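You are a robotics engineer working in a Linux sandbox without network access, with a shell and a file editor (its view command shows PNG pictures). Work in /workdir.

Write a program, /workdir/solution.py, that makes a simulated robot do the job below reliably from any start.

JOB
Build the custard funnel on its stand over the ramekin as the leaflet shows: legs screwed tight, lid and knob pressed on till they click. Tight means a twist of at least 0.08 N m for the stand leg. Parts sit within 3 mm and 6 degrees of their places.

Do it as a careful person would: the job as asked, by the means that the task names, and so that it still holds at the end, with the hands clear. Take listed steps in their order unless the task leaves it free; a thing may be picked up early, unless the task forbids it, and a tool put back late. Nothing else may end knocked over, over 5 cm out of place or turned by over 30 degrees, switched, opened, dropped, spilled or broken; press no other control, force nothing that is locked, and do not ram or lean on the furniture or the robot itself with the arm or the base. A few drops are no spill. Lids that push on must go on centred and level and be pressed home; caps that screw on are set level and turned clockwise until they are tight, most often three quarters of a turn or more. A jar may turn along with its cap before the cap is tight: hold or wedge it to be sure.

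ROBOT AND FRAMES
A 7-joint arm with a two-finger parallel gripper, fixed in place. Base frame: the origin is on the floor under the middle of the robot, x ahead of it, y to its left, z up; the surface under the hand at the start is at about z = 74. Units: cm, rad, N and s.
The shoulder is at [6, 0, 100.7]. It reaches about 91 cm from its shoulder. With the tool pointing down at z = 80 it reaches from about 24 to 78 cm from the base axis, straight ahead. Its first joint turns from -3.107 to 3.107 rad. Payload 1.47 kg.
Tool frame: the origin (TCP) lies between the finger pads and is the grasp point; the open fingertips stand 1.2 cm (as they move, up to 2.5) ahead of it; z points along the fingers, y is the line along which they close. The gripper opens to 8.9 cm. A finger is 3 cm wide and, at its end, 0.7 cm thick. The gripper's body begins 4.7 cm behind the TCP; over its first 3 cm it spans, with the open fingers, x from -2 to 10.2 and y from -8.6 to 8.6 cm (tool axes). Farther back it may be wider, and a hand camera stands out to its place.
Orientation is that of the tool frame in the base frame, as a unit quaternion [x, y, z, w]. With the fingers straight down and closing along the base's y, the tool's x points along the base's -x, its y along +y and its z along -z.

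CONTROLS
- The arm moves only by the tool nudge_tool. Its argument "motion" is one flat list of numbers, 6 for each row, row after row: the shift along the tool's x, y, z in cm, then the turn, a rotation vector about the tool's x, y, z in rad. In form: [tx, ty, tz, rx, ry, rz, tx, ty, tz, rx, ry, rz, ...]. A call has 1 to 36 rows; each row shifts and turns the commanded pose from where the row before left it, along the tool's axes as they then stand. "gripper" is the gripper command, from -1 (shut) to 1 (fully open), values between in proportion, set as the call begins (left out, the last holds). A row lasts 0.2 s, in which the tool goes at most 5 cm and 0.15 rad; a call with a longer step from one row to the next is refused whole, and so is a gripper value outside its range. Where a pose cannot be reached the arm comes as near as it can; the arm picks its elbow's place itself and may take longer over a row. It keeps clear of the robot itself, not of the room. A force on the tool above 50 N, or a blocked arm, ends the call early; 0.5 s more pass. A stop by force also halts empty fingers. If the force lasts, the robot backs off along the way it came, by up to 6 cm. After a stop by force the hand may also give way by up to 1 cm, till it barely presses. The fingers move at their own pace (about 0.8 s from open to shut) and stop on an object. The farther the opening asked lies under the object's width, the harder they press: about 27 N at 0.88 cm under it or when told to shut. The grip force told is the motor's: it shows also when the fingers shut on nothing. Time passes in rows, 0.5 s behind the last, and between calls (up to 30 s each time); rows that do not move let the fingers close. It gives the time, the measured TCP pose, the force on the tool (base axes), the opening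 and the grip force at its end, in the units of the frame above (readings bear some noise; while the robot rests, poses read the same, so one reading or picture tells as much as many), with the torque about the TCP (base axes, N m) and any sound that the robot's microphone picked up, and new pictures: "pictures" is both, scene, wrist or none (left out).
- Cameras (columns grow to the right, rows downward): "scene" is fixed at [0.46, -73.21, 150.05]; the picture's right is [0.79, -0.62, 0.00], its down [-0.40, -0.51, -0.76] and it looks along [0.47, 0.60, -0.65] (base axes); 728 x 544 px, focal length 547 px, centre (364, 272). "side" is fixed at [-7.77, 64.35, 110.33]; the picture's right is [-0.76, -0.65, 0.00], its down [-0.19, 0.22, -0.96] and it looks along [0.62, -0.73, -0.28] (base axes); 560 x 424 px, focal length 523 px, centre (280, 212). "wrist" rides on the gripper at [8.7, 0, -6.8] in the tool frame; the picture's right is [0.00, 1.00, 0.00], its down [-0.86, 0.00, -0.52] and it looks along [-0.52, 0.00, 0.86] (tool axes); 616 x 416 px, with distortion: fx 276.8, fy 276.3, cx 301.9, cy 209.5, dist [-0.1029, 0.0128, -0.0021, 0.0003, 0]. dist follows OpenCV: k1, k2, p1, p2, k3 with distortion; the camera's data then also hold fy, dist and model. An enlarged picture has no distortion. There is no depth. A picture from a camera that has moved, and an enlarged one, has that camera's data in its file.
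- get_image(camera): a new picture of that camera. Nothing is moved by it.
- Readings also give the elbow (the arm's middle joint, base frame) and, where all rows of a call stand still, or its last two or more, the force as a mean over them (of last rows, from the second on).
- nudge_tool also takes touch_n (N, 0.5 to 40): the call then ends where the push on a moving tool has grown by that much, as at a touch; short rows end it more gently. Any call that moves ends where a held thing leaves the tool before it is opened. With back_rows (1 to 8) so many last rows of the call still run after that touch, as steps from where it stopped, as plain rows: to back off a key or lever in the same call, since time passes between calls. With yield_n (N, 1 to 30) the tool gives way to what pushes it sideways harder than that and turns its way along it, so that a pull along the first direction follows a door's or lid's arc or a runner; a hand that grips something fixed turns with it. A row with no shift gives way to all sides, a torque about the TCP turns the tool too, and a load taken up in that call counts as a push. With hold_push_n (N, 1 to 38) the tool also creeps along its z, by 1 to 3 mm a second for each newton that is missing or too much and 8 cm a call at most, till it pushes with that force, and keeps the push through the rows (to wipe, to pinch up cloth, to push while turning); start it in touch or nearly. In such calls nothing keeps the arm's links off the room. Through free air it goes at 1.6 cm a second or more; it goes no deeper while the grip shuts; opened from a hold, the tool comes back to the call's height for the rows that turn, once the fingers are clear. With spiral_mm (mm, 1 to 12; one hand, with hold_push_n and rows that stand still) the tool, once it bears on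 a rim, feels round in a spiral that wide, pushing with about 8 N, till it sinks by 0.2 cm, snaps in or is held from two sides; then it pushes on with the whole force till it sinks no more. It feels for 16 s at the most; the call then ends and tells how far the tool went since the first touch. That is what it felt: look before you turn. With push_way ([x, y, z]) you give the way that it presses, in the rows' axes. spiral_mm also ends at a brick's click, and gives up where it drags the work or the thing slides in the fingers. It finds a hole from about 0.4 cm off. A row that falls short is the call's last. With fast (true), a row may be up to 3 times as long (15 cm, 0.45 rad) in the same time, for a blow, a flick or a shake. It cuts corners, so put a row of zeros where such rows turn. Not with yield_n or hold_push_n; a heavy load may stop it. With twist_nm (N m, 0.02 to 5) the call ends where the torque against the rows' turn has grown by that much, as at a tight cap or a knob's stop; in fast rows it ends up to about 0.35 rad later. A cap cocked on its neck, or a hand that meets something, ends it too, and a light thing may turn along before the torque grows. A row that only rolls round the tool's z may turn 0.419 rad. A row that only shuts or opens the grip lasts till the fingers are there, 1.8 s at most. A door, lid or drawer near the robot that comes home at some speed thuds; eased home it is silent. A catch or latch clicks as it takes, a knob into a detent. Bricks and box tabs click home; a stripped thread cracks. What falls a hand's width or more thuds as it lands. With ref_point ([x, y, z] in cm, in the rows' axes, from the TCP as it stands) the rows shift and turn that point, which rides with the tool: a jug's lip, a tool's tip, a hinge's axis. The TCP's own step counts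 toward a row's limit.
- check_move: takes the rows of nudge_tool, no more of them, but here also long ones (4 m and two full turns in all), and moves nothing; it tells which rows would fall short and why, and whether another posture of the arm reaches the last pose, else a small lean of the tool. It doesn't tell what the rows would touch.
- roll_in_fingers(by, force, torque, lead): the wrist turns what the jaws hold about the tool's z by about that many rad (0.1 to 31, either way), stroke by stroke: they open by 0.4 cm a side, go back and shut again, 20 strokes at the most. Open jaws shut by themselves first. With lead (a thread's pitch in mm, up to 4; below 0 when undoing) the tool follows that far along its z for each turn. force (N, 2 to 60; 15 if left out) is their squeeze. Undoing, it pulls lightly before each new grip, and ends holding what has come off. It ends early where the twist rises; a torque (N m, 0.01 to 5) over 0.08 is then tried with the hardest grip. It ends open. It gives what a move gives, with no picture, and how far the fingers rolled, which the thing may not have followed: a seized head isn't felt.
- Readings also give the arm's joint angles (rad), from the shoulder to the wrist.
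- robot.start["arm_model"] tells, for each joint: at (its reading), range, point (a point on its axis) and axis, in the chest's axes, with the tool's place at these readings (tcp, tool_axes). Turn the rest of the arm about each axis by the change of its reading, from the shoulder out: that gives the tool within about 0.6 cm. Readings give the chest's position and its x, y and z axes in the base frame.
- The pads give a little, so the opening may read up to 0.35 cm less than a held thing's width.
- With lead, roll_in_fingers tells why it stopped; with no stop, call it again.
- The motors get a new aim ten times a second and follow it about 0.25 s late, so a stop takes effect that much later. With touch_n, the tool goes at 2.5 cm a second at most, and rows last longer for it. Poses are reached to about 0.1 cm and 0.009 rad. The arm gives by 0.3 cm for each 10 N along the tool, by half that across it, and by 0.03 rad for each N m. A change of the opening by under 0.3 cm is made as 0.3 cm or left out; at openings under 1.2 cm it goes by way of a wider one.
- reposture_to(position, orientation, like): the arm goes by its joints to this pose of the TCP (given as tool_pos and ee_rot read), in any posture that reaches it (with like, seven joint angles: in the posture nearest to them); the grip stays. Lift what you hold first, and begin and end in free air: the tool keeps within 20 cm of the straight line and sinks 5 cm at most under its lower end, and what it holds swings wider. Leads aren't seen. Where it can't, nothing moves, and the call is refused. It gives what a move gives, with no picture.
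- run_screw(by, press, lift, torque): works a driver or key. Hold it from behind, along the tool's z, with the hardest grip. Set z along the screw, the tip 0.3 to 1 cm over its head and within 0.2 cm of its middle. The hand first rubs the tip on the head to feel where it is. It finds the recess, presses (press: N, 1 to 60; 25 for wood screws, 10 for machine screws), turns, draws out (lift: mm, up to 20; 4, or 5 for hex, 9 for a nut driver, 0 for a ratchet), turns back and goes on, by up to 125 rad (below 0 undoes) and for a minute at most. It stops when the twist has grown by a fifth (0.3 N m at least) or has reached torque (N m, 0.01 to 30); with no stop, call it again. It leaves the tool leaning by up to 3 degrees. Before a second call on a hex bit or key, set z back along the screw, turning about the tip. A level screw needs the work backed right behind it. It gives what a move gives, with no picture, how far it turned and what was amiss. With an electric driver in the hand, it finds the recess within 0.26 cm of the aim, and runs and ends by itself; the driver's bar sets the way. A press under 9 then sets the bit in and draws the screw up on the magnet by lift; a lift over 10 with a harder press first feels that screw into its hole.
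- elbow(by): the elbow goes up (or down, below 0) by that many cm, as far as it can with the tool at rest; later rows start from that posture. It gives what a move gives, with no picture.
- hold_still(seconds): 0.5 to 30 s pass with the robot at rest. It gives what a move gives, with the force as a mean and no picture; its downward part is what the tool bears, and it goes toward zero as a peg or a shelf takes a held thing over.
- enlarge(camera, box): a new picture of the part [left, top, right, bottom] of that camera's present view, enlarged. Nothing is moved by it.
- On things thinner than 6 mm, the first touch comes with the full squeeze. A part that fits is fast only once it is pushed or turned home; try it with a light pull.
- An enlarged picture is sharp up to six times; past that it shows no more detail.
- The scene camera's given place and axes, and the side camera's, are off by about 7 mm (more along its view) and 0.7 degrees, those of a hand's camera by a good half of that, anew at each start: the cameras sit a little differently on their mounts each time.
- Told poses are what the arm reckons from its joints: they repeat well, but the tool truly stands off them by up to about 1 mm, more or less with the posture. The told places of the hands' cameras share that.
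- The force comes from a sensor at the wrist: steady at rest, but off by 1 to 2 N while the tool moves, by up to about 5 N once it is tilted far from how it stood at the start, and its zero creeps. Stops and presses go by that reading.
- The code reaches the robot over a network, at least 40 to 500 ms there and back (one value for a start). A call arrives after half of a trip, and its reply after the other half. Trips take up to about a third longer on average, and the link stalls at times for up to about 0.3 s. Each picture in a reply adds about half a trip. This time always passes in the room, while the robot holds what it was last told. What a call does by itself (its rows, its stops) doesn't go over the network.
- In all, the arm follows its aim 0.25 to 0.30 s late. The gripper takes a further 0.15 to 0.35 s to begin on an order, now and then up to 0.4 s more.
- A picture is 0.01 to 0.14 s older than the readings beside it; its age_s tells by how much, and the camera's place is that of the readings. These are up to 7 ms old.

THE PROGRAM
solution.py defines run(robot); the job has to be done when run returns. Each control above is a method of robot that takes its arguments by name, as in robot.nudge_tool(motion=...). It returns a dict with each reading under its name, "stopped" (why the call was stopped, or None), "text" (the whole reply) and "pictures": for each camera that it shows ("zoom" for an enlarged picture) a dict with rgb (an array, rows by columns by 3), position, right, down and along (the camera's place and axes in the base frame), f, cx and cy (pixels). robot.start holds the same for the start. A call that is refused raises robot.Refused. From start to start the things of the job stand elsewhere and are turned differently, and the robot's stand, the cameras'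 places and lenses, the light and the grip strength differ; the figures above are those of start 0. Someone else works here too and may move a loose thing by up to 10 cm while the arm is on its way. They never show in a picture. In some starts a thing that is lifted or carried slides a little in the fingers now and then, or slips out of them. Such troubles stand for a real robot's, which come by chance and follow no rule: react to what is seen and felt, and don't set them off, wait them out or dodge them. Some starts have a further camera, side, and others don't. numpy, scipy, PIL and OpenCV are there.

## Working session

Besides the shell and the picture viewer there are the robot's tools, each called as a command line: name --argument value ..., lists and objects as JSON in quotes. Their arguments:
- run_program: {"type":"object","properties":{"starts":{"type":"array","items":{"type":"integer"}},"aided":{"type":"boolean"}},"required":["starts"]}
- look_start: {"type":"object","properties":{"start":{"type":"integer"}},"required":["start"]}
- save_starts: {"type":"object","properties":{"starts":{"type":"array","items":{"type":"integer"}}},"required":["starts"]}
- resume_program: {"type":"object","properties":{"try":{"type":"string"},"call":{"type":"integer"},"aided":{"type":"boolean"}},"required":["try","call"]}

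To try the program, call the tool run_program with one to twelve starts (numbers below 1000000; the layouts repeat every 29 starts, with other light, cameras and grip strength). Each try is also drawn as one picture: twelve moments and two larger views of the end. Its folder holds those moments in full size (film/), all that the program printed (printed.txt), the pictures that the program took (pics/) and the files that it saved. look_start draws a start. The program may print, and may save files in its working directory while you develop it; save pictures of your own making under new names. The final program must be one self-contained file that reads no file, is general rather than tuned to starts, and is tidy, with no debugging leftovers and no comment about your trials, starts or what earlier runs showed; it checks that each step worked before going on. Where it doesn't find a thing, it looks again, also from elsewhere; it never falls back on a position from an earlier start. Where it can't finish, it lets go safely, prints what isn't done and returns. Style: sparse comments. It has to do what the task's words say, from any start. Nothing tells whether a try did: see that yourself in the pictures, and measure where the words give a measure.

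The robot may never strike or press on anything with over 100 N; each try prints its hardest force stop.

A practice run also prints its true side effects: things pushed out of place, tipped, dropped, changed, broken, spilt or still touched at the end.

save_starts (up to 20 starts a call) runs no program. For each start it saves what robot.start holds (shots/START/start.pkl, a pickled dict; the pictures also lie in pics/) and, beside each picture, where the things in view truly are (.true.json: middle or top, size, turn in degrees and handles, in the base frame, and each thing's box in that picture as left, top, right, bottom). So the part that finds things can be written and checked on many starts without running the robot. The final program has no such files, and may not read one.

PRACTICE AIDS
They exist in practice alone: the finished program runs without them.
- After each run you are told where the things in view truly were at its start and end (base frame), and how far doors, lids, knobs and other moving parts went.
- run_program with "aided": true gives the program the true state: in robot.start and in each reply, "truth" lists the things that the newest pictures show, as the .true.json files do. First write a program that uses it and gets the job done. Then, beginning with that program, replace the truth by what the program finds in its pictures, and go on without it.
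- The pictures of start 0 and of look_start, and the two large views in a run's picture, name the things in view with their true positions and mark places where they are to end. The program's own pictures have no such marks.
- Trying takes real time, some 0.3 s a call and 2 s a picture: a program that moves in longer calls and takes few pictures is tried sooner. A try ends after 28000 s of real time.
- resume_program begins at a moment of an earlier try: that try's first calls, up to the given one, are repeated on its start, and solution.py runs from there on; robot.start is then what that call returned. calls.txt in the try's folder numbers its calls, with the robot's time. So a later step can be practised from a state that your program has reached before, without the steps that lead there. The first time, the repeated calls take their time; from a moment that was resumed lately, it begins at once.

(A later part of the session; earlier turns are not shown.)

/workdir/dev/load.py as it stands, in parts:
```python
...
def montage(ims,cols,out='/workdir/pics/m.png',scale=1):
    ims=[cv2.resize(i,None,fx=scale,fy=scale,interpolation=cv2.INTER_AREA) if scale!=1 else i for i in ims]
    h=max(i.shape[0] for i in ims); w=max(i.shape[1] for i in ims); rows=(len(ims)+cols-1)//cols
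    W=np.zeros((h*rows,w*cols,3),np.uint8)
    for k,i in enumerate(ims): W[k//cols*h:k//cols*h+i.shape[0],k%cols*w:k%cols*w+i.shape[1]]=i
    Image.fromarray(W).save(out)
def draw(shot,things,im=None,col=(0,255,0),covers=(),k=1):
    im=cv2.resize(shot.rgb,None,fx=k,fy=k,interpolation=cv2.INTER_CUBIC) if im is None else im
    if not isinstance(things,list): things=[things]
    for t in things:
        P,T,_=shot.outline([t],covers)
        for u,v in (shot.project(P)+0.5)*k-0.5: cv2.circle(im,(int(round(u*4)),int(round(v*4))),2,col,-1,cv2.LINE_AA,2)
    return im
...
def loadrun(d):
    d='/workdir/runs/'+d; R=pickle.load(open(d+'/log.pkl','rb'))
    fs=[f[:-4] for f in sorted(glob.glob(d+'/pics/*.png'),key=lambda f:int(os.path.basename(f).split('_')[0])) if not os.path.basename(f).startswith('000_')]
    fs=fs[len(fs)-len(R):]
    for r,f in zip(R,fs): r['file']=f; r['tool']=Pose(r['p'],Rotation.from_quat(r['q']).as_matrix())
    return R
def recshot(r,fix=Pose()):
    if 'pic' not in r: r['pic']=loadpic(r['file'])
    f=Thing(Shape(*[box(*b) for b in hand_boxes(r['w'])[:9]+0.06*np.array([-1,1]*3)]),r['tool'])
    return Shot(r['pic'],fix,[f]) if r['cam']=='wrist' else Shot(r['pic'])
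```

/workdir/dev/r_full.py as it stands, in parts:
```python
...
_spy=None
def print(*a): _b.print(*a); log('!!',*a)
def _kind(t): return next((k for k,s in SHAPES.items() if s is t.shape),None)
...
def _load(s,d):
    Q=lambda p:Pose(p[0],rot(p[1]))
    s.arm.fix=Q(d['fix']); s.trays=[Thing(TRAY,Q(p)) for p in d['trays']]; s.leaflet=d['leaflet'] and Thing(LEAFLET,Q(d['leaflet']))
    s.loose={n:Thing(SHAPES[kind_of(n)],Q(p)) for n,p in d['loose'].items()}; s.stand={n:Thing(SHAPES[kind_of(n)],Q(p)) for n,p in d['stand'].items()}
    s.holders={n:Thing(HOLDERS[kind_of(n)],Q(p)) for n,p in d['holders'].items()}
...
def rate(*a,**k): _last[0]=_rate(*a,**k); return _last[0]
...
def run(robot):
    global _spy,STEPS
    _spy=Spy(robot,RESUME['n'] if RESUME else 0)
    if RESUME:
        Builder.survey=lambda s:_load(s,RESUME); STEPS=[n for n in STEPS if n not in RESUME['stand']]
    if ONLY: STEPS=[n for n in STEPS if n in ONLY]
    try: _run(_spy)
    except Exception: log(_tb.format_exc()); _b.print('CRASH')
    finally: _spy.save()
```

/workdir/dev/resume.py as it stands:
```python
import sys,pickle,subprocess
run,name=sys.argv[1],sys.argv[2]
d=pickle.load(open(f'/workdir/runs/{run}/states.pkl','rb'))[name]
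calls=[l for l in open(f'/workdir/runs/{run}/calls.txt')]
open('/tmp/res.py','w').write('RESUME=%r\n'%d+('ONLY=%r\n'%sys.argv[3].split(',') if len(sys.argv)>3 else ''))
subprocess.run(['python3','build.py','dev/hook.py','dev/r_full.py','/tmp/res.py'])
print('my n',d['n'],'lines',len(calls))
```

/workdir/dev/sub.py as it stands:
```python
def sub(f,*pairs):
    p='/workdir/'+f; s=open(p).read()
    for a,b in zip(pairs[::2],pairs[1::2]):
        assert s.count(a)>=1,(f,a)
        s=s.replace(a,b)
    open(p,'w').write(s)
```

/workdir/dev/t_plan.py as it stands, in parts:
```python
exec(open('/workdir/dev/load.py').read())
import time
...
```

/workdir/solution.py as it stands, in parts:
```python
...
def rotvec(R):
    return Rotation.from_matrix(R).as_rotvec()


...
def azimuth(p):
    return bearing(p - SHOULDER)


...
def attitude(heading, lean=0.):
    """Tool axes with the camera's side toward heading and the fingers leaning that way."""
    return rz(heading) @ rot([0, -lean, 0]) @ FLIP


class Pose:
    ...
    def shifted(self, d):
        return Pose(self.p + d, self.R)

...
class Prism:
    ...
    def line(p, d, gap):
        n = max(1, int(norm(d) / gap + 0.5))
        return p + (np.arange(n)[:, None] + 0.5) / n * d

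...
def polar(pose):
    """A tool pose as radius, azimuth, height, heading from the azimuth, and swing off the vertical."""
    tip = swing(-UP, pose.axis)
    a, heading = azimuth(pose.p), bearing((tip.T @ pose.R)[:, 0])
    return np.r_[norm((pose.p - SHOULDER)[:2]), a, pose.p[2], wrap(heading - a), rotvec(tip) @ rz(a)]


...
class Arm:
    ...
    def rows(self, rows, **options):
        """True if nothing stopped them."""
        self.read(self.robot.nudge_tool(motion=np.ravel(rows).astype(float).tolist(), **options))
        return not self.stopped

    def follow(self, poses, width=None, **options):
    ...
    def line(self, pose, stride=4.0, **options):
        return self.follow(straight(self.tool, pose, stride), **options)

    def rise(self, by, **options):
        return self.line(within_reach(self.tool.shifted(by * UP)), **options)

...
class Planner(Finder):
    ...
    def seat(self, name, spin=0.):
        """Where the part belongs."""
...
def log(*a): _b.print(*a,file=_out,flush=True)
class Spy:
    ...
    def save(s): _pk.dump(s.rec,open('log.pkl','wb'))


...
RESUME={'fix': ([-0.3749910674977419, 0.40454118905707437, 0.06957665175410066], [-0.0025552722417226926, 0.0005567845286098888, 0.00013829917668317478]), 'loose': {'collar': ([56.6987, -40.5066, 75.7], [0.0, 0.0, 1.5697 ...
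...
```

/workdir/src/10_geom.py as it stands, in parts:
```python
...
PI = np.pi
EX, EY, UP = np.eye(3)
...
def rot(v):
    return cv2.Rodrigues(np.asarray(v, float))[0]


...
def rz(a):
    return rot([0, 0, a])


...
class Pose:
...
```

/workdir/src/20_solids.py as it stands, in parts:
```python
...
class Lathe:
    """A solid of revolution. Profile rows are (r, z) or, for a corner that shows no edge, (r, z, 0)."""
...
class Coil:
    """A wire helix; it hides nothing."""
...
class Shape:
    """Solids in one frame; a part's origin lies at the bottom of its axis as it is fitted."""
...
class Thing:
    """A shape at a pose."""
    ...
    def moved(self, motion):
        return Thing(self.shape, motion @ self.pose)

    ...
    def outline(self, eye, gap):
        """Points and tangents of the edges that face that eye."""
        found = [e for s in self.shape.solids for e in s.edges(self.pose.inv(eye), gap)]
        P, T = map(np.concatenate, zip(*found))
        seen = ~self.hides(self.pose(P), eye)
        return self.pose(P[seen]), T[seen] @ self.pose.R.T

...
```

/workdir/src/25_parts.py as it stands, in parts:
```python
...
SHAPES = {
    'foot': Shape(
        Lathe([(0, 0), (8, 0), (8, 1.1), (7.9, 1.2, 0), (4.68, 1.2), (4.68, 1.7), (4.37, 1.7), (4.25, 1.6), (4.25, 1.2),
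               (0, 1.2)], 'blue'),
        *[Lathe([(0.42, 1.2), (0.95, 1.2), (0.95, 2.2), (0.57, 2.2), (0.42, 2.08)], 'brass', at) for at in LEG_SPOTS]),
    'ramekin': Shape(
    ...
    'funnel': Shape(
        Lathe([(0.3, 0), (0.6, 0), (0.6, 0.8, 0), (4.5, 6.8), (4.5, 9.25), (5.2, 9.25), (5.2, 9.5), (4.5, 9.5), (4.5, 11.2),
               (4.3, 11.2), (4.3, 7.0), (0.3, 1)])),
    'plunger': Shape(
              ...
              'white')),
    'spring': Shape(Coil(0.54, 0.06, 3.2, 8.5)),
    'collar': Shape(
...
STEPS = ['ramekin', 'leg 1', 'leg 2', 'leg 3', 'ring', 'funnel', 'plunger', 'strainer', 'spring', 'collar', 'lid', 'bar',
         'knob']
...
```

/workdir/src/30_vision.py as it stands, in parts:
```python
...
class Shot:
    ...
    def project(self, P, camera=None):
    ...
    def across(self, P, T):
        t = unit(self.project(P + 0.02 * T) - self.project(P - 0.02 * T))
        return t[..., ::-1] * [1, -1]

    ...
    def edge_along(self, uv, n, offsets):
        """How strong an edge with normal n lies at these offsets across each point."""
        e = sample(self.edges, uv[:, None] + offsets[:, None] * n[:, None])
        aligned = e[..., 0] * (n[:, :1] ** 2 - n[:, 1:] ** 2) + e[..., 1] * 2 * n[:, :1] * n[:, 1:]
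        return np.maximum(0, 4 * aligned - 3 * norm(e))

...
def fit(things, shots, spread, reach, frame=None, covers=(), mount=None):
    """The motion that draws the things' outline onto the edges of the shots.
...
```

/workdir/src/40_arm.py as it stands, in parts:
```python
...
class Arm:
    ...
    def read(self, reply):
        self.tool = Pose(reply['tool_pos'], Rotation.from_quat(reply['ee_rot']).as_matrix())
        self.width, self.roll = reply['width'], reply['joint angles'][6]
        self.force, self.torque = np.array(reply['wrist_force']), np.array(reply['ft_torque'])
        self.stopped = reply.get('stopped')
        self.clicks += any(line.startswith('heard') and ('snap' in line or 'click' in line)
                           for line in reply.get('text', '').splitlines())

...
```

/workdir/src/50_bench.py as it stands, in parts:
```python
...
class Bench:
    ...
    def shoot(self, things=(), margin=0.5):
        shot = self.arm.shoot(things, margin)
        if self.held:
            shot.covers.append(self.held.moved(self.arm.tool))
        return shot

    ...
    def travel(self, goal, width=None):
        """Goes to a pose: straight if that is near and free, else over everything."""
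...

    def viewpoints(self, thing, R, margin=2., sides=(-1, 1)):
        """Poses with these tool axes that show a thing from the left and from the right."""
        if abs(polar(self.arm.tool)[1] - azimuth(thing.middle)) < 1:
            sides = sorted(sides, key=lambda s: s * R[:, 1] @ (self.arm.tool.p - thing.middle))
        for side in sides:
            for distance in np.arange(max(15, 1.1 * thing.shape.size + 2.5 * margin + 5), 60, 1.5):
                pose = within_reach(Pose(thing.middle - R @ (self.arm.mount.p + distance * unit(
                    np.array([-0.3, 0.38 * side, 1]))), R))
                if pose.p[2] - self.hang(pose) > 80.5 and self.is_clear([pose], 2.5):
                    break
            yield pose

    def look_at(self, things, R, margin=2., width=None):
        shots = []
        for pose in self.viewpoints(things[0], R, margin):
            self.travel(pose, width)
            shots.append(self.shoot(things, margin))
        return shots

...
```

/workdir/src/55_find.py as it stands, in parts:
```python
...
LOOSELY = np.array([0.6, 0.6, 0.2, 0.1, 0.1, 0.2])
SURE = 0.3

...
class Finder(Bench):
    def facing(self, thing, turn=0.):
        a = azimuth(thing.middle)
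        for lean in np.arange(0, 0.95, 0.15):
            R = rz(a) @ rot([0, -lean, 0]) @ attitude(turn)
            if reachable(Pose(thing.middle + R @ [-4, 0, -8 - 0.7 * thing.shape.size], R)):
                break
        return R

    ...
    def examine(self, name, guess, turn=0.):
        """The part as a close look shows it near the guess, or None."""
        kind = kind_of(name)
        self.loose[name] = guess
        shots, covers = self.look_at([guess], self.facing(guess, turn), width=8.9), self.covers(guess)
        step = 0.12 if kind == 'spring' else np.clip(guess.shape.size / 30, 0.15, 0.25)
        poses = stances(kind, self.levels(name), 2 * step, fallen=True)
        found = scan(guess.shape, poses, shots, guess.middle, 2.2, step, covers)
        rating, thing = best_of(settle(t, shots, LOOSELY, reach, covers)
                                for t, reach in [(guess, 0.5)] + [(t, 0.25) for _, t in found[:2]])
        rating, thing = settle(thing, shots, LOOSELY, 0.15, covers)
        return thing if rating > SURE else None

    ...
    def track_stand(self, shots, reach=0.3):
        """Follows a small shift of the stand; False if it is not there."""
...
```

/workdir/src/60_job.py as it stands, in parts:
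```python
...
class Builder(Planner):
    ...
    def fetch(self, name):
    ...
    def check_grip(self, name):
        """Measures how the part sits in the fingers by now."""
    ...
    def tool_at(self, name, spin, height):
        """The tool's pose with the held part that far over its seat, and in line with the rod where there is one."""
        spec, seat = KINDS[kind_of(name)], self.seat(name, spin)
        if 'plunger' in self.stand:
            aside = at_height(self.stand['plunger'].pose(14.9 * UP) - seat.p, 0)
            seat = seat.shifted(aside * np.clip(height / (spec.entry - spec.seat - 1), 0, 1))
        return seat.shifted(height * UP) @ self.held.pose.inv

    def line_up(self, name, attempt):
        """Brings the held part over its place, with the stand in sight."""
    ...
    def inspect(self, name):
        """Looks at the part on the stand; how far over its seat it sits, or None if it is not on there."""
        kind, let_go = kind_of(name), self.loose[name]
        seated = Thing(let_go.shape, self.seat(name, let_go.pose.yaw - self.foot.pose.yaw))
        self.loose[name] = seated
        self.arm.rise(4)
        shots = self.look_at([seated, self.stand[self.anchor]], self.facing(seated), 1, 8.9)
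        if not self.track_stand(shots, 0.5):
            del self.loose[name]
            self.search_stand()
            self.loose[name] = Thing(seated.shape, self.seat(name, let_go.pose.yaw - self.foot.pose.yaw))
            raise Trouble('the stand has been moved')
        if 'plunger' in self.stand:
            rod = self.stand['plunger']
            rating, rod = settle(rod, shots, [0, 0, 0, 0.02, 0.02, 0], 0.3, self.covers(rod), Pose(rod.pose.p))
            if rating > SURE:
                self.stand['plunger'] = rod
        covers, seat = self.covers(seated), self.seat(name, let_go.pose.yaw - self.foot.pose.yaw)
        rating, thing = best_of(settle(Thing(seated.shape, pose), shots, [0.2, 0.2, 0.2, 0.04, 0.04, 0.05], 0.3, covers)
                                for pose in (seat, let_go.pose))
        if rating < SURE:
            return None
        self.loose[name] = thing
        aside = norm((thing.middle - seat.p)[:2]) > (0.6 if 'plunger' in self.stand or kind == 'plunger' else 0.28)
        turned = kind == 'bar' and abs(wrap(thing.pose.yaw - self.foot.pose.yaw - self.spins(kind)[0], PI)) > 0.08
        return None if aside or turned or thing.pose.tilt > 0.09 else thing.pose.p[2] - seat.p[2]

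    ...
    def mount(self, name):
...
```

View /workdir/pics/m.png

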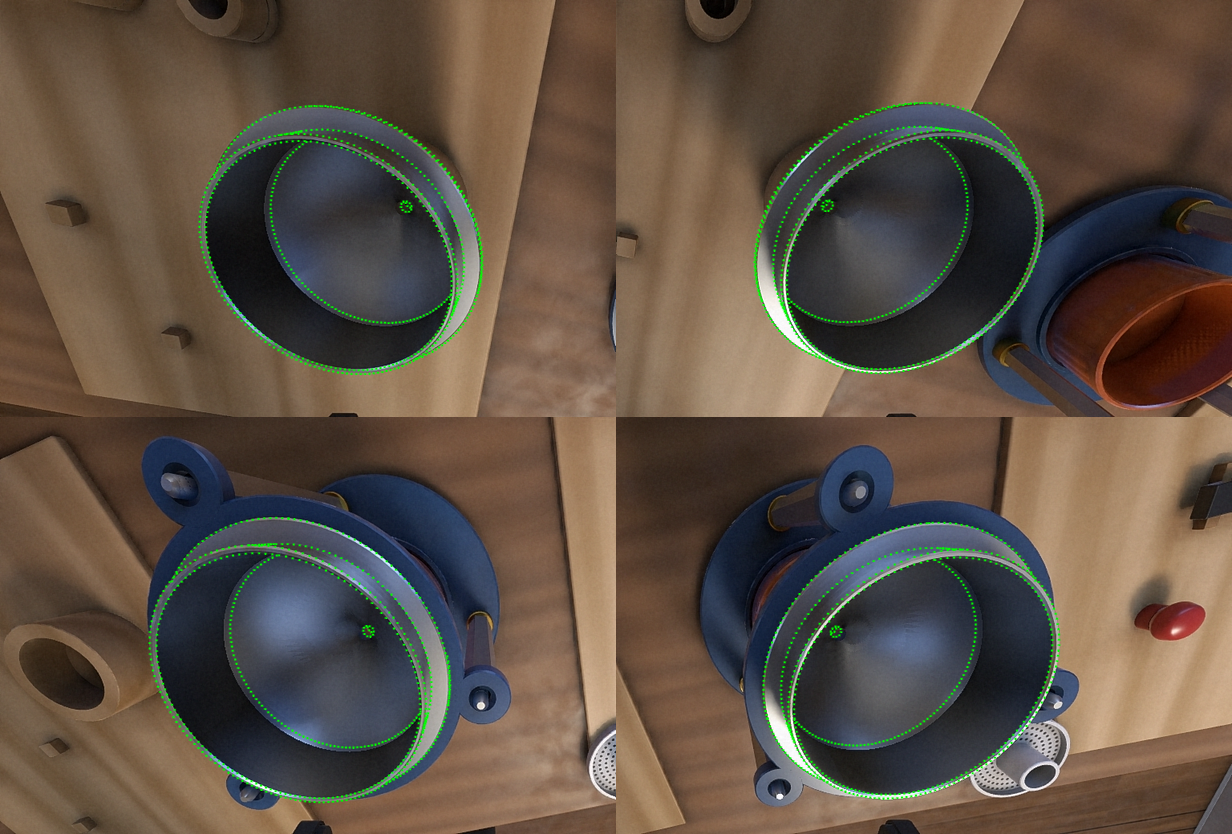

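```bash
cd /workdir && cat > dev/prof2.py <<'EOF'
exec(open('/workdir/dev/load.py').read())
Q=lambda p:Pose(p[0],rot(p[1]))
def sc(th,shots,cov,wd):
    o=[]
    for s in shots:
        P,Tn,_=s.outline([th],cov); off=np.arange(-12,13)*wd/4
        e=s.edge_along(s.project(P),s.across(P,Tn),off); o.append((e*np.exp(-.5*(off/wd)**2)).max(1).mean())
    return np.mean(o)
def refit(make,par,groups,sched=((4,.08),(3,.05),(2,.03),(1.5,.02),(1.2,.01))):
    for wd,st in sched:
        shape=make(**par)
        for g in groups: g['pose']=fit([Thing(shape,g['pose'])],g['shots'],g['spread'],0.15,covers=g['cov'])@g['pose']
        for k in par:
            vals=[par[k]+st*j for j in (0,-1,1,-2,2,-4,4)]
            def f(v):
                sh=make(**{**par,k:v}); return np.mean([sc(Thing(sh,g['pose']),g['shots'],g['cov'],wd) for g in groups])-0.001*abs(v-par[k])/st
            par[k]=vals[int(np.argmax([f(v) for v in vals]))]
        print({k:round(v,2) for k,v in par.items()},round(f(par[k]),3),flush=True)
    return make(**par)
EOF
python3 - <<'EOF'
exec(open('dev/prof2.py').read())
R=loadrun('015_start0'); S=pickle.load(open('runs/015_start0/states.pkl','rb'))['spring']; fix=Q(S['fix'])
G=[]
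for idx,c in (((32,33,34),[49.5,11.31,80.86]),((44,45),[47.69,-10.49,86.66]),((37,),[47.65,-10.33,91.26])):
    G.append(dict(shots=[recshot(R[i],fix) for i in idx],pose=Pose(np.array(c)-5.6*UP),cov=[Thing(SHAPES['ring'],Q(S['stand']['ring']))] if idx[0]>40 else [],spread=[.1,.1,.1,.003,.003,0] if len(idx)>1 else [.1,.1,.1,.03,.03,0]))
make=lambda zf,tf,rf,zr,rb,ro,ri,rc,zi: Shape(Lathe([(0.3,0,0),(0.6,0),(0.6,0.8,0),(4.5,6.8),(4.5,zf-tf),(rf,zf-tf),(rf,zf),(rb,zr,0),(ro,11.2),(ri,11.2),(rc,zi),(0.3,1,0)]))
sh=refit(make,dict(zf=9.5,tf=.25,rf=5.2,zr=9.5,rb=4.5,ro=4.5,ri=4.3,rc=4.3,zi=7.2),G)
for g in G: print(g['pose'](5.6*UP),np.degrees(g['pose'].tilt),rate([Thing(sh,g['pose'])],g['shots'],g['cov']))
montage([draw(G[0]['shots'][2],Thing(sh,G[0]['pose'])),draw(G[2]['shots'][0],Thing(sh,G[2]['pose'])),G[0]['shots'][2].rgb,G[2]['shots'][0].rgb],2)
EOF
```

```text
{'zf': 9.58, 'tf': 0.25, 'rf': 5.2, 'zr': 9.5, 'rb': 4.5, 'ro': 4.34, 'ri': 4.3, 'rc': 4.38, 'zi': 7.2} 0.615
{'zf': 9.58, 'tf': 0.2, 'rf': 5.2, 'zr': 9.55, 'rb': 4.55, 'ro': 4.34, 'ri': 4.3, 'rc': 4.38, 'zi': 7.25} 0.647
{'zf': 9.58, 'tf': 0.14, 'rf': 5.2, 'zr': 9.55, 'rb': 4.55, 'ro': 4.34, 'ri': 4.3, 'rc': 4.41, 'zi': 7.25} 0.633
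{'zf': 9.54, 'tf': 0.1, 'rf': 5.2, 'zr': 9.55, 'rb': 4.55, 'ro': 4.34, 'ri': 4.3, 'rc': 4.41, 'zi': 7.29} 0.616
{'zf': 9.54, 'tf': 0.1, 'rf': 5.2, 'zr': 9.55, 'rb': 4.55, 'ro': 4.32, 'ri': 4.31, 'rc': 4.41, 'zi': 7.3} 0.6
[49.507 11.345 80.806] 0.31818300241461744 0.6355361606515688
[ 47.686 -10.494  86.589] 0.45830643436570084 0.7197649032637456
[ 47.678 -10.171  91.155] 0.44089428129215114 0.6529268552419576
```

View /workdir/pics/m.png

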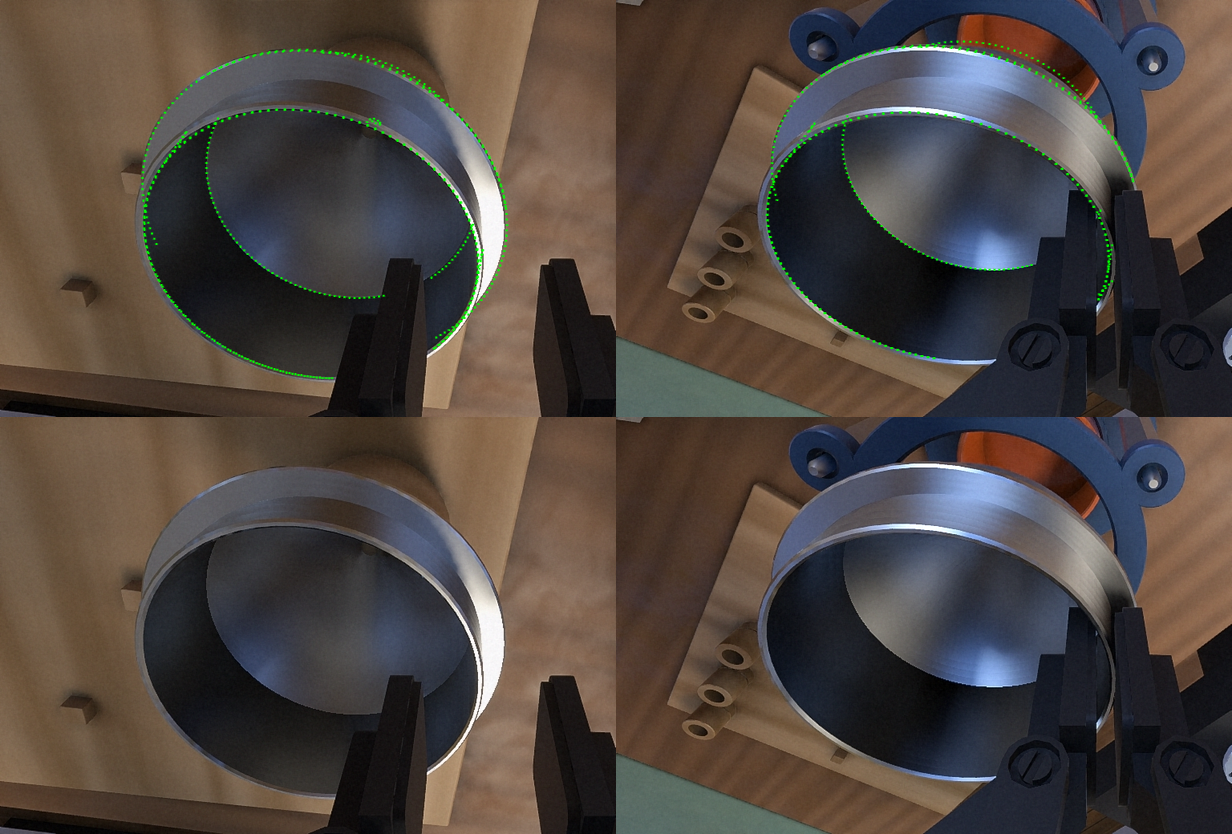

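```bash
cd /workdir && python3 - <<'EOF'
exec(open('dev/prof2.py').read())
R=loadrun('015_start0'); S=pickle.load(open('runs/015_start0/states.pkl','rb'))['spring']; fix=Q(S['fix'])
G=[]
for idx,c in (((32,33,34),[49.5,11.31,80.86]),((44,45),[47.69,-10.49,86.66]),((37,),[47.65,-10.33,91.26]),((43,),[47.8,-10.25,91.3])):
    G.append(dict(shots=[recshot(R[i],fix) for i in idx],pose=Pose(np.array(c)-5.6*UP),cov=[Thing(SHAPES['ring'],Q(S['stand']['ring']))] if idx[0]==44 else [],spread=[.1,.1,.1,.003,.003,0] if len(idx)>1 else [.1,.1,.1,.03,.03,0]))
make=lambda zf,rf,ri,zi: Shape(Lathe([(0.3,0,0),(0.6,0),(0.6,0.8,0),(ri+.18,zi,0),(ri+.18,zf-.3),(rf,zf-.3),(rf,zf),(ri+.18,zf),(ri+.18,11.2),(ri,11.2),(ri,zi),(0.3,1,0)]))
sh=refit(make,dict(zf=9.5,rf=5.2,ri=4.3,zi=7.45),G)
for g in G: print(g['pose'](5.6*UP),np.degrees(g['pose'].tilt),rate([Thing(sh,g['pose'])],g['shots'],g['cov']))
for i in (37,43): print([t for t in R[i]['truth'] if 'steel' in t['name']])
a=draw(G[2]['shots'][0],Thing(sh,G[2]['pose']),k=2)
montage([a[40:780,250:1100]],1)
EOF
```

```text
{'zf': 9.5, 'rf': 5.2, 'ri': 4.3, 'zi': 7.45} 0.604
{'zf': 9.5, 'rf': 5.2, 'ri': 4.3, 'zi': 7.45} 0.62
{'zf': 9.5, 'rf': 5.2, 'ri': 4.3, 'zi': 7.45} 0.607
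{'zf': 9.5, 'rf': 5.2, 'ri': 4.3, 'zi': 7.45} 0.582
{'zf': 9.5, 'rf': 5.19, 'ri': 4.3, 'zi': 7.45} 0.555
[49.53 11.35 80.84] 0.15547263824330604 0.6141878551794686
[ 47.704 -10.488  86.619] 0.2717777375910399 0.6639594278937637
[ 47.685 -10.247  91.221] 0.4565654891148192 0.6031680109028779
[ 47.861 -10.207  91.234] 2.5803363915290083 0.6230515770740457
[{'name': 'steel funnel', 'centre': [47.7, -10.4, 91.2], 'size': [10.4, 10.4, 11.2], 'yaw': -147.0, 'tilt': 1, 'foot_top_z': [85.5, 96.9]}]
[{'name': 'steel funnel', 'centre': [47.9, -10.3, 91.3], 'size': [10.4, 10.4, 11.2], 'yaw': -80.0, 'tilt': 3, 'foot_top_z': [85.3, 97.2]}]
```

View /workdir/pics/m.png

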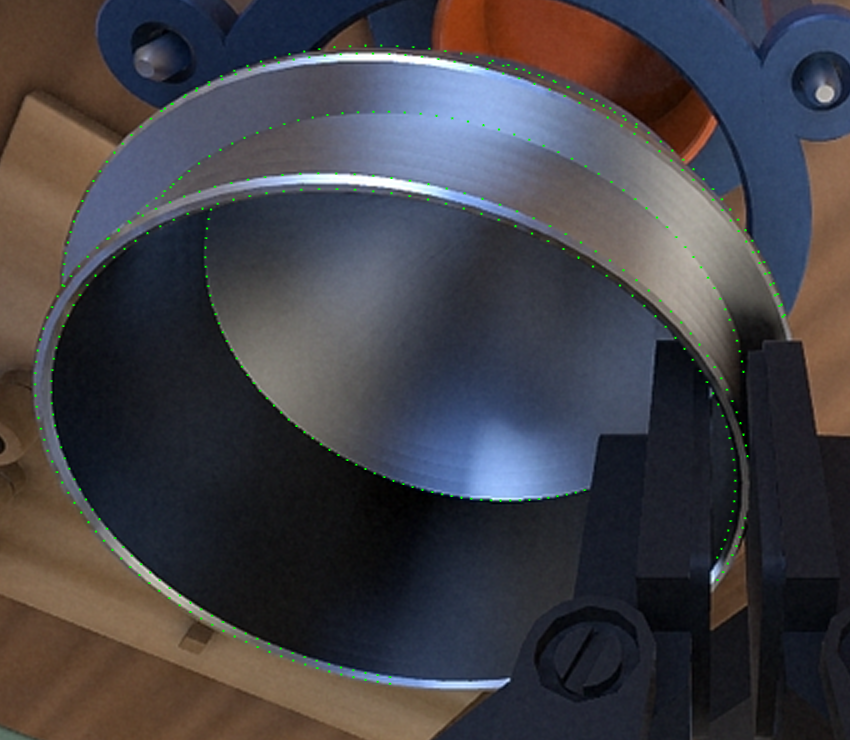

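```bash
cd /workdir && python3 - <<'EOF'
exec(open('dev/sub.py').read())
sub('src/25_parts.py','''        Lathe([(0.3, 0), (0.6, 0), (0.6, 0.8, 0), (4.5, 6.8), (4.5, 9.25), (5.2, 9.25), (5.2, 9.5), (4.5, 9.5), (4.5, 11.2),
               (4.3, 11.2), (4.3, 7.0), (0.3, 1)])),''','''        Lathe([(0.3, 0, 0), (0.6, 0), (0.6, 0.8, 0), (4.48, 7.45, 0), (4.48, 9.2), (5.2, 9.2), (5.2, 9.5), (4.48, 9.5),
               (4.48, 11.2), (4.3, 11.2), (4.3, 7.45), (0.3, 1, 0)])),''')
exec(open('dev/prof2.py').read())
R=loadrun('015_start0'); S=pickle.load(open('runs/015_start0/states.pkl','rb'))['spring']; fix=Q(S['fix'])
print([(i,r['tag']) for i,r in enumerate(R) if 69<i<80])
shs=[recshot(R[i],fix) for i in (71,72,73)]
best=[]
for turns in (7,7.5,8,8.5,9,-8,-8.5):
  for ph in np.arange(8)*PI/4:
    c=Coil(0.54,0.06,3.2,abs(turns))
    if turns<0:
        f=c.curve; c.curve=lambda gap,f=f:tuple(v*[1,-1,1] for v in f(gap))
    th=Thing(Shape(c),Pose([51.9,-48.73,74.95],rz(ph))); th=th.moved(fit([th],shs,[.1,.1,.03,.01,.01,.3],0.08)); best.append((rate([th],shs),turns,ph,th))
best.sort(key=lambda b:-b[0])
for b in best[:8]: print(round(b[0],2),b[1],round(b[2],1),b[3].pose.p)
th=best[0][3]
montage([s.rgb[:,150:470] for s in shs]+[draw(s,th)[:,150:470] for s in shs],3,scale=1.2)
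EOF
```

```text
[(70, 'inspect strainer'), (71, 'examine spring'), (72, 'examine spring'), (73, 'fetch spring'), (74, 'line_up spring'), (75, 'check_grip spring'), (76, 'inspect spring'), (77, 'inspect spring'), (78, 'examine spring'), (79, 'examine spring')]
0.4 8 3.9 [ 51.932 -48.718  74.938]
0.39 8 3.1 [ 51.937 -48.721  74.938]
0.39 8.5 0.0 [ 51.929 -48.717  74.961]
0.39 9 4.7 [ 51.929 -48.714  74.952]
0.39 9 3.9 [ 51.931 -48.717  74.958]
0.39 8.5 4.7 [ 51.924 -48.72   74.963]
0.39 7 3.9 [ 51.924 -48.72   74.952]
0.39 7 2.4 [ 51.918 -48.722  74.943]
```

View /workdir/pics/m.png

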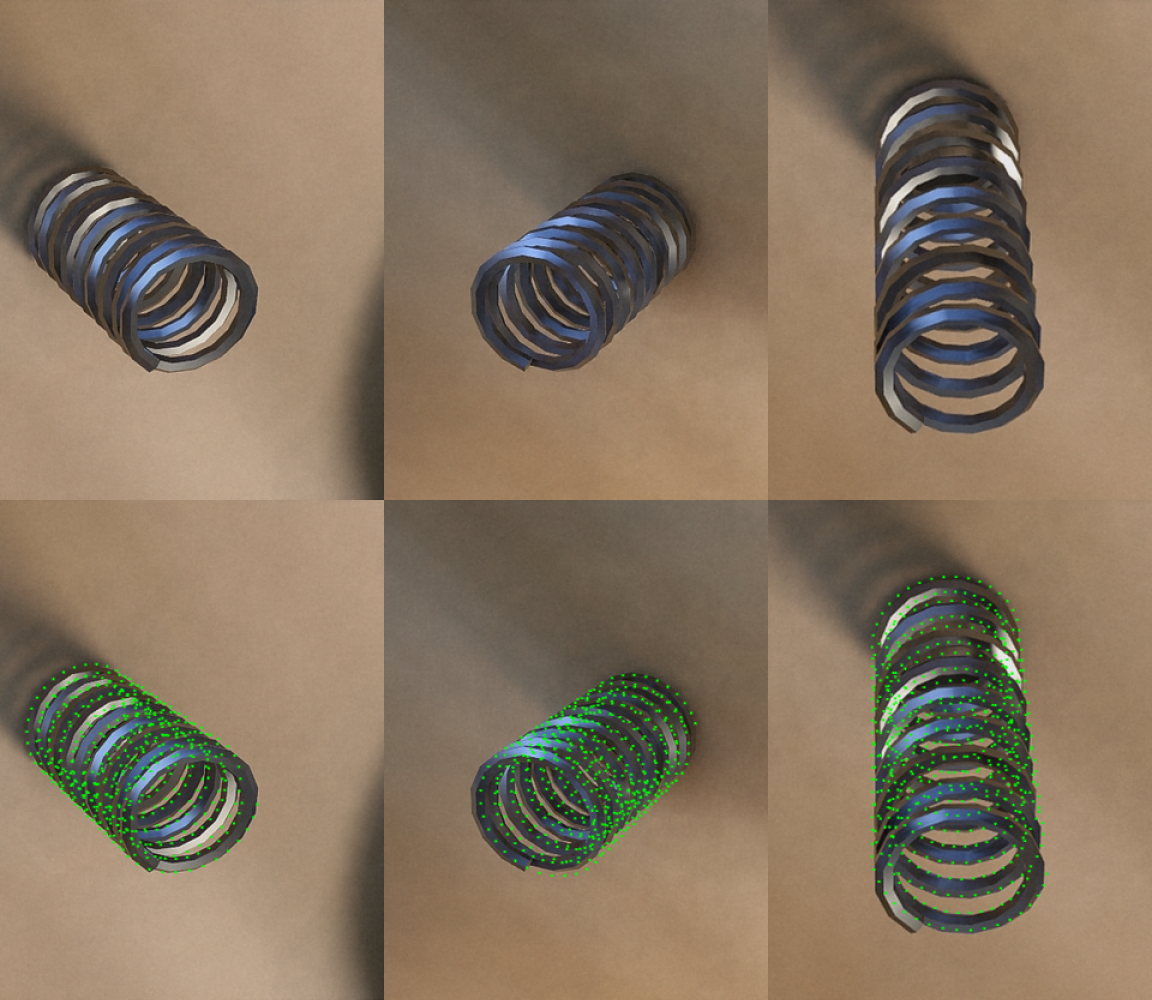

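```bash
cd /workdir && python3 - <<'EOF'
exec(open('dev/sub.py').read())
sub('src/25_parts.py','Coil(0.54, 0.06, 3.2, 8.5)','Coil(0.54, 0.06, 3.2, 8)')
sub('src/55_find.py','SURE = 0.3','SURE = 0.24')
sub('src/50_bench.py','''    def viewpoints(self, thing, R, margin=2., sides=(-1, 1)):
        """Poses with these tool axes that show a thing from the left and from the right."""
        if abs(polar(self.arm.tool)[1] - azimuth(thing.middle)) < 1:
            sides = sorted(sides, key=lambda s: s * R[:, 1] @ (self.arm.tool.p - thing.middle))
        for side in sides:
''','''    def viewpoints(self, thing, R, margin=2., slant=0.38):
        """Poses with these tool axes that show a thing from the left and from the right."""
        for side in sorted((-slant, slant), key=lambda s: s * R[:, 1] @ (self.arm.tool.p - thing.middle)):
''','np.array([-0.3, 0.38 * side, 1])','np.array([-0.3, side, 1])',
'''    def look_at(self, things, R, margin=2., width=None):
        shots = []
        for pose in self.viewpoints(things[0], R, margin):
            self.travel(pose, width)
''','''    def look_at(self, things, R, margin=2., slant=0.38):
        shots = []
        for pose in self.viewpoints(things[0], R, margin, slant):
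            self.travel(pose, 8.9)
''')
sub('src/55_find.py',"self.facing(guess, turn), width=8.9)","self.facing(guess, turn))")
sub('src/60_job.py','''        shots = self.look_at([seated, self.stand[self.anchor]], self.facing(seated), 1, 8.9)
        if not self.track_stand(shots, 0.5):
''','''        if kind == 'spring':
            shots = self.look_at([seated], attitude(azimuth(seated.middle), 0.29), 1, 0.17)
        else:
            shots = self.look_at([seated, self.stand[self.anchor]], self.facing(seated), 1)
        if kind != 'spring' and not self.track_stand(shots, 0.5):
''')
sub('dev/r_full.py',"def print(*a): _b.print(*a); log('!!',*a)","""_nt=[0]; MAXT=4
class Abort(BaseException): pass
def print(*a):
    _b.print(*a); log('!!',*a); _nt[0]+=1
    if _nt[0]>=MAXT and 'built' not in a[0]: raise Abort""","    except Exception: log(","    except Abort: pass\n    except Exception: log(")
EOF
cat > dev/x1.py <<'EOF'
def run(robot):
    global _spy
    _spy=Spy(robot,0); b=Builder(_spy); _load(b,RESUME); arm=b.arm; name='strainer'
    try:
        arm.rise(3,width=8.9); b.stand['funnel']=b.stand['funnel'].moved(Pose([0,0.1,0]))
        b.mount('plunger'); b.fetch(name); pl=b.line_up(name,0); spin=pl.spin
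        E=[]
        for k in range(10):
            g=b.tool_at(name,spin,9+0.3*(k%2)); arm.line(g); E.append(np.r_[arm.tool.p-g.p,rotvec(arm.tool.R@g.R.T)*10])
        log('noise',np.array(E))
        p=arm.tool; arm.rows(np.zeros((3,6)),hold_push_n=2); log('creep',arm.tool.p-p.p)
        for off in ([.25,0,0],[0,.25,0],[-.2,-.2,0],[0.1,-0.4,0]):
            arm.line(b.tool_at(name,spin,6)); arm.line(b.tool_at(name,spin,4.6).shifted(off))
            f0,t0=arm.force,arm.torque
            arm.follow([b.tool_at(name,spin,h).shifted(off) for h in np.arange(4.5,3,-0.1)],touch_n=3)
            log('off',off,b.held.moved(arm.tool).pose.p-b.seat(name).p)
            arm.rows([np.r_[-0.15*arm.tool.R[2],0,0,0],*np.zeros((2,6))]); F,T=arm.force-f0,arm.torque-t0
            log('F',F,'T',T,'r',100*np.array([-T[1],T[0]])/F[2])
            arm.rows(np.zeros((3,6)),hold_push_n=5,spiral_mm=5,push_way=(-arm.tool.R[2]).tolist())
            log('after',b.held.moved(arm.tool).pose.p-b.seat(name).p)
            arm.line(b.tool_at(name,spin,9.7),1.0); b.track_stand([b.shoot([b.stand['ring']],1)]); b.check_grip(name)
        for n in STEPS[7:]: b.mount(n)
    except Abort: pass
    except Exception: log(_tb.format_exc())
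    _spy.save()
EOF
python3 dev/resume.py 015_start0 plunger; cat dev/x1.py >> solution.py
```

```text
1561 lines
my n 268 lines 714
```

resume_program --try "015_start0" --call 302 --aided true

```text
start 0: the program ran to its end; ended at 1056 s after 201 calls; force stops 0; side effects: none; picture: runs/017_start0/film.png
truly, at the start (base frame, cm): stand foot middle [47.8, -10.4, 75.1], turned -81.0 degrees; orange ramekin middle [36.6, 9.4, 77.3], turned 161.0 degrees; stand ring middle [42.3, 26.3, 76.3], turned -87.0 degrees; steel funnel middle [49.6, 11.3, 80.8], turned -87.0 degrees; plunger middle [56.8, -27.5, 82.4], turned -90.0 degrees; strainer disc middle [30.6, -27.1, 76.6], turned 51.0 degrees; coil spring middle [51.9, -48.8, 76.5], turned 110.0 degrees; spring collar middle [56.8, -40.5, 76.1], turned -90.0 degrees; finger bar middle [48.3, -38.5, 76.2], turned -90.0 degrees; stand leg middle [56.1, 31.9, 82.7], turned -87.0 degrees; stand leg middle [56.4, 25.9, 82.7], turned -87.0 degrees; stand leg middle [56.7, 19.9, 82.7], turned -87.0 degrees; funnel lid middle [44.3, -53.8, 76.1], turned 7.0 degrees; plunger knob middle [41.1, -35.0, 76.4], turned -78.0 degrees; funnel stand board middle [45.2, 19.9, 76.7], turned -87.0 degrees
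truly, at the end (base frame, cm): stand foot middle [47.7, -10.4, 75.1], turned -81.0 degrees; orange ramekin middle [47.7, -10.4, 77.6], turned 104.0 degrees; stand ring middle [47.4, -11.2, 89.8], turned 159.0 degrees; steel funnel middle [47.9, -10.3, 86.6], turned -83.0 degrees; plunger middle [47.9, -10.3, 88.6], turned -83.0 degrees; strainer disc middle [47.8, -10.3, 90.0], turned 118.0 degrees; coil spring middle [47.8, -10.4, 89.6], turned 115.0 degrees; spring collar middle [47.9, -10.3, 91.6], turned -61.0 degrees; finger bar middle [47.9, -10.4, 94.4], turned -81.0 degrees; stand leg middle [45.4, -16.5, 83.1], turned -20.0 degrees; stand leg middle [43.5, -5.3, 83.1], turned 47.0 degrees; stand leg middle [54.2, -9.3, 83.1], turned 38.0 degrees; funnel lid middle [47.9, -10.3, 92.7], turned 34.0 degrees; plunger knob middle [47.9, -10.3, 96.4], turned -52.0 degrees; funnel stand board middle [45.2, 19.9, 76.7], turned -87.0 degrees; funnel leaflet middle [76.5, -15.4, 87.3], turned -97.0 degrees
```

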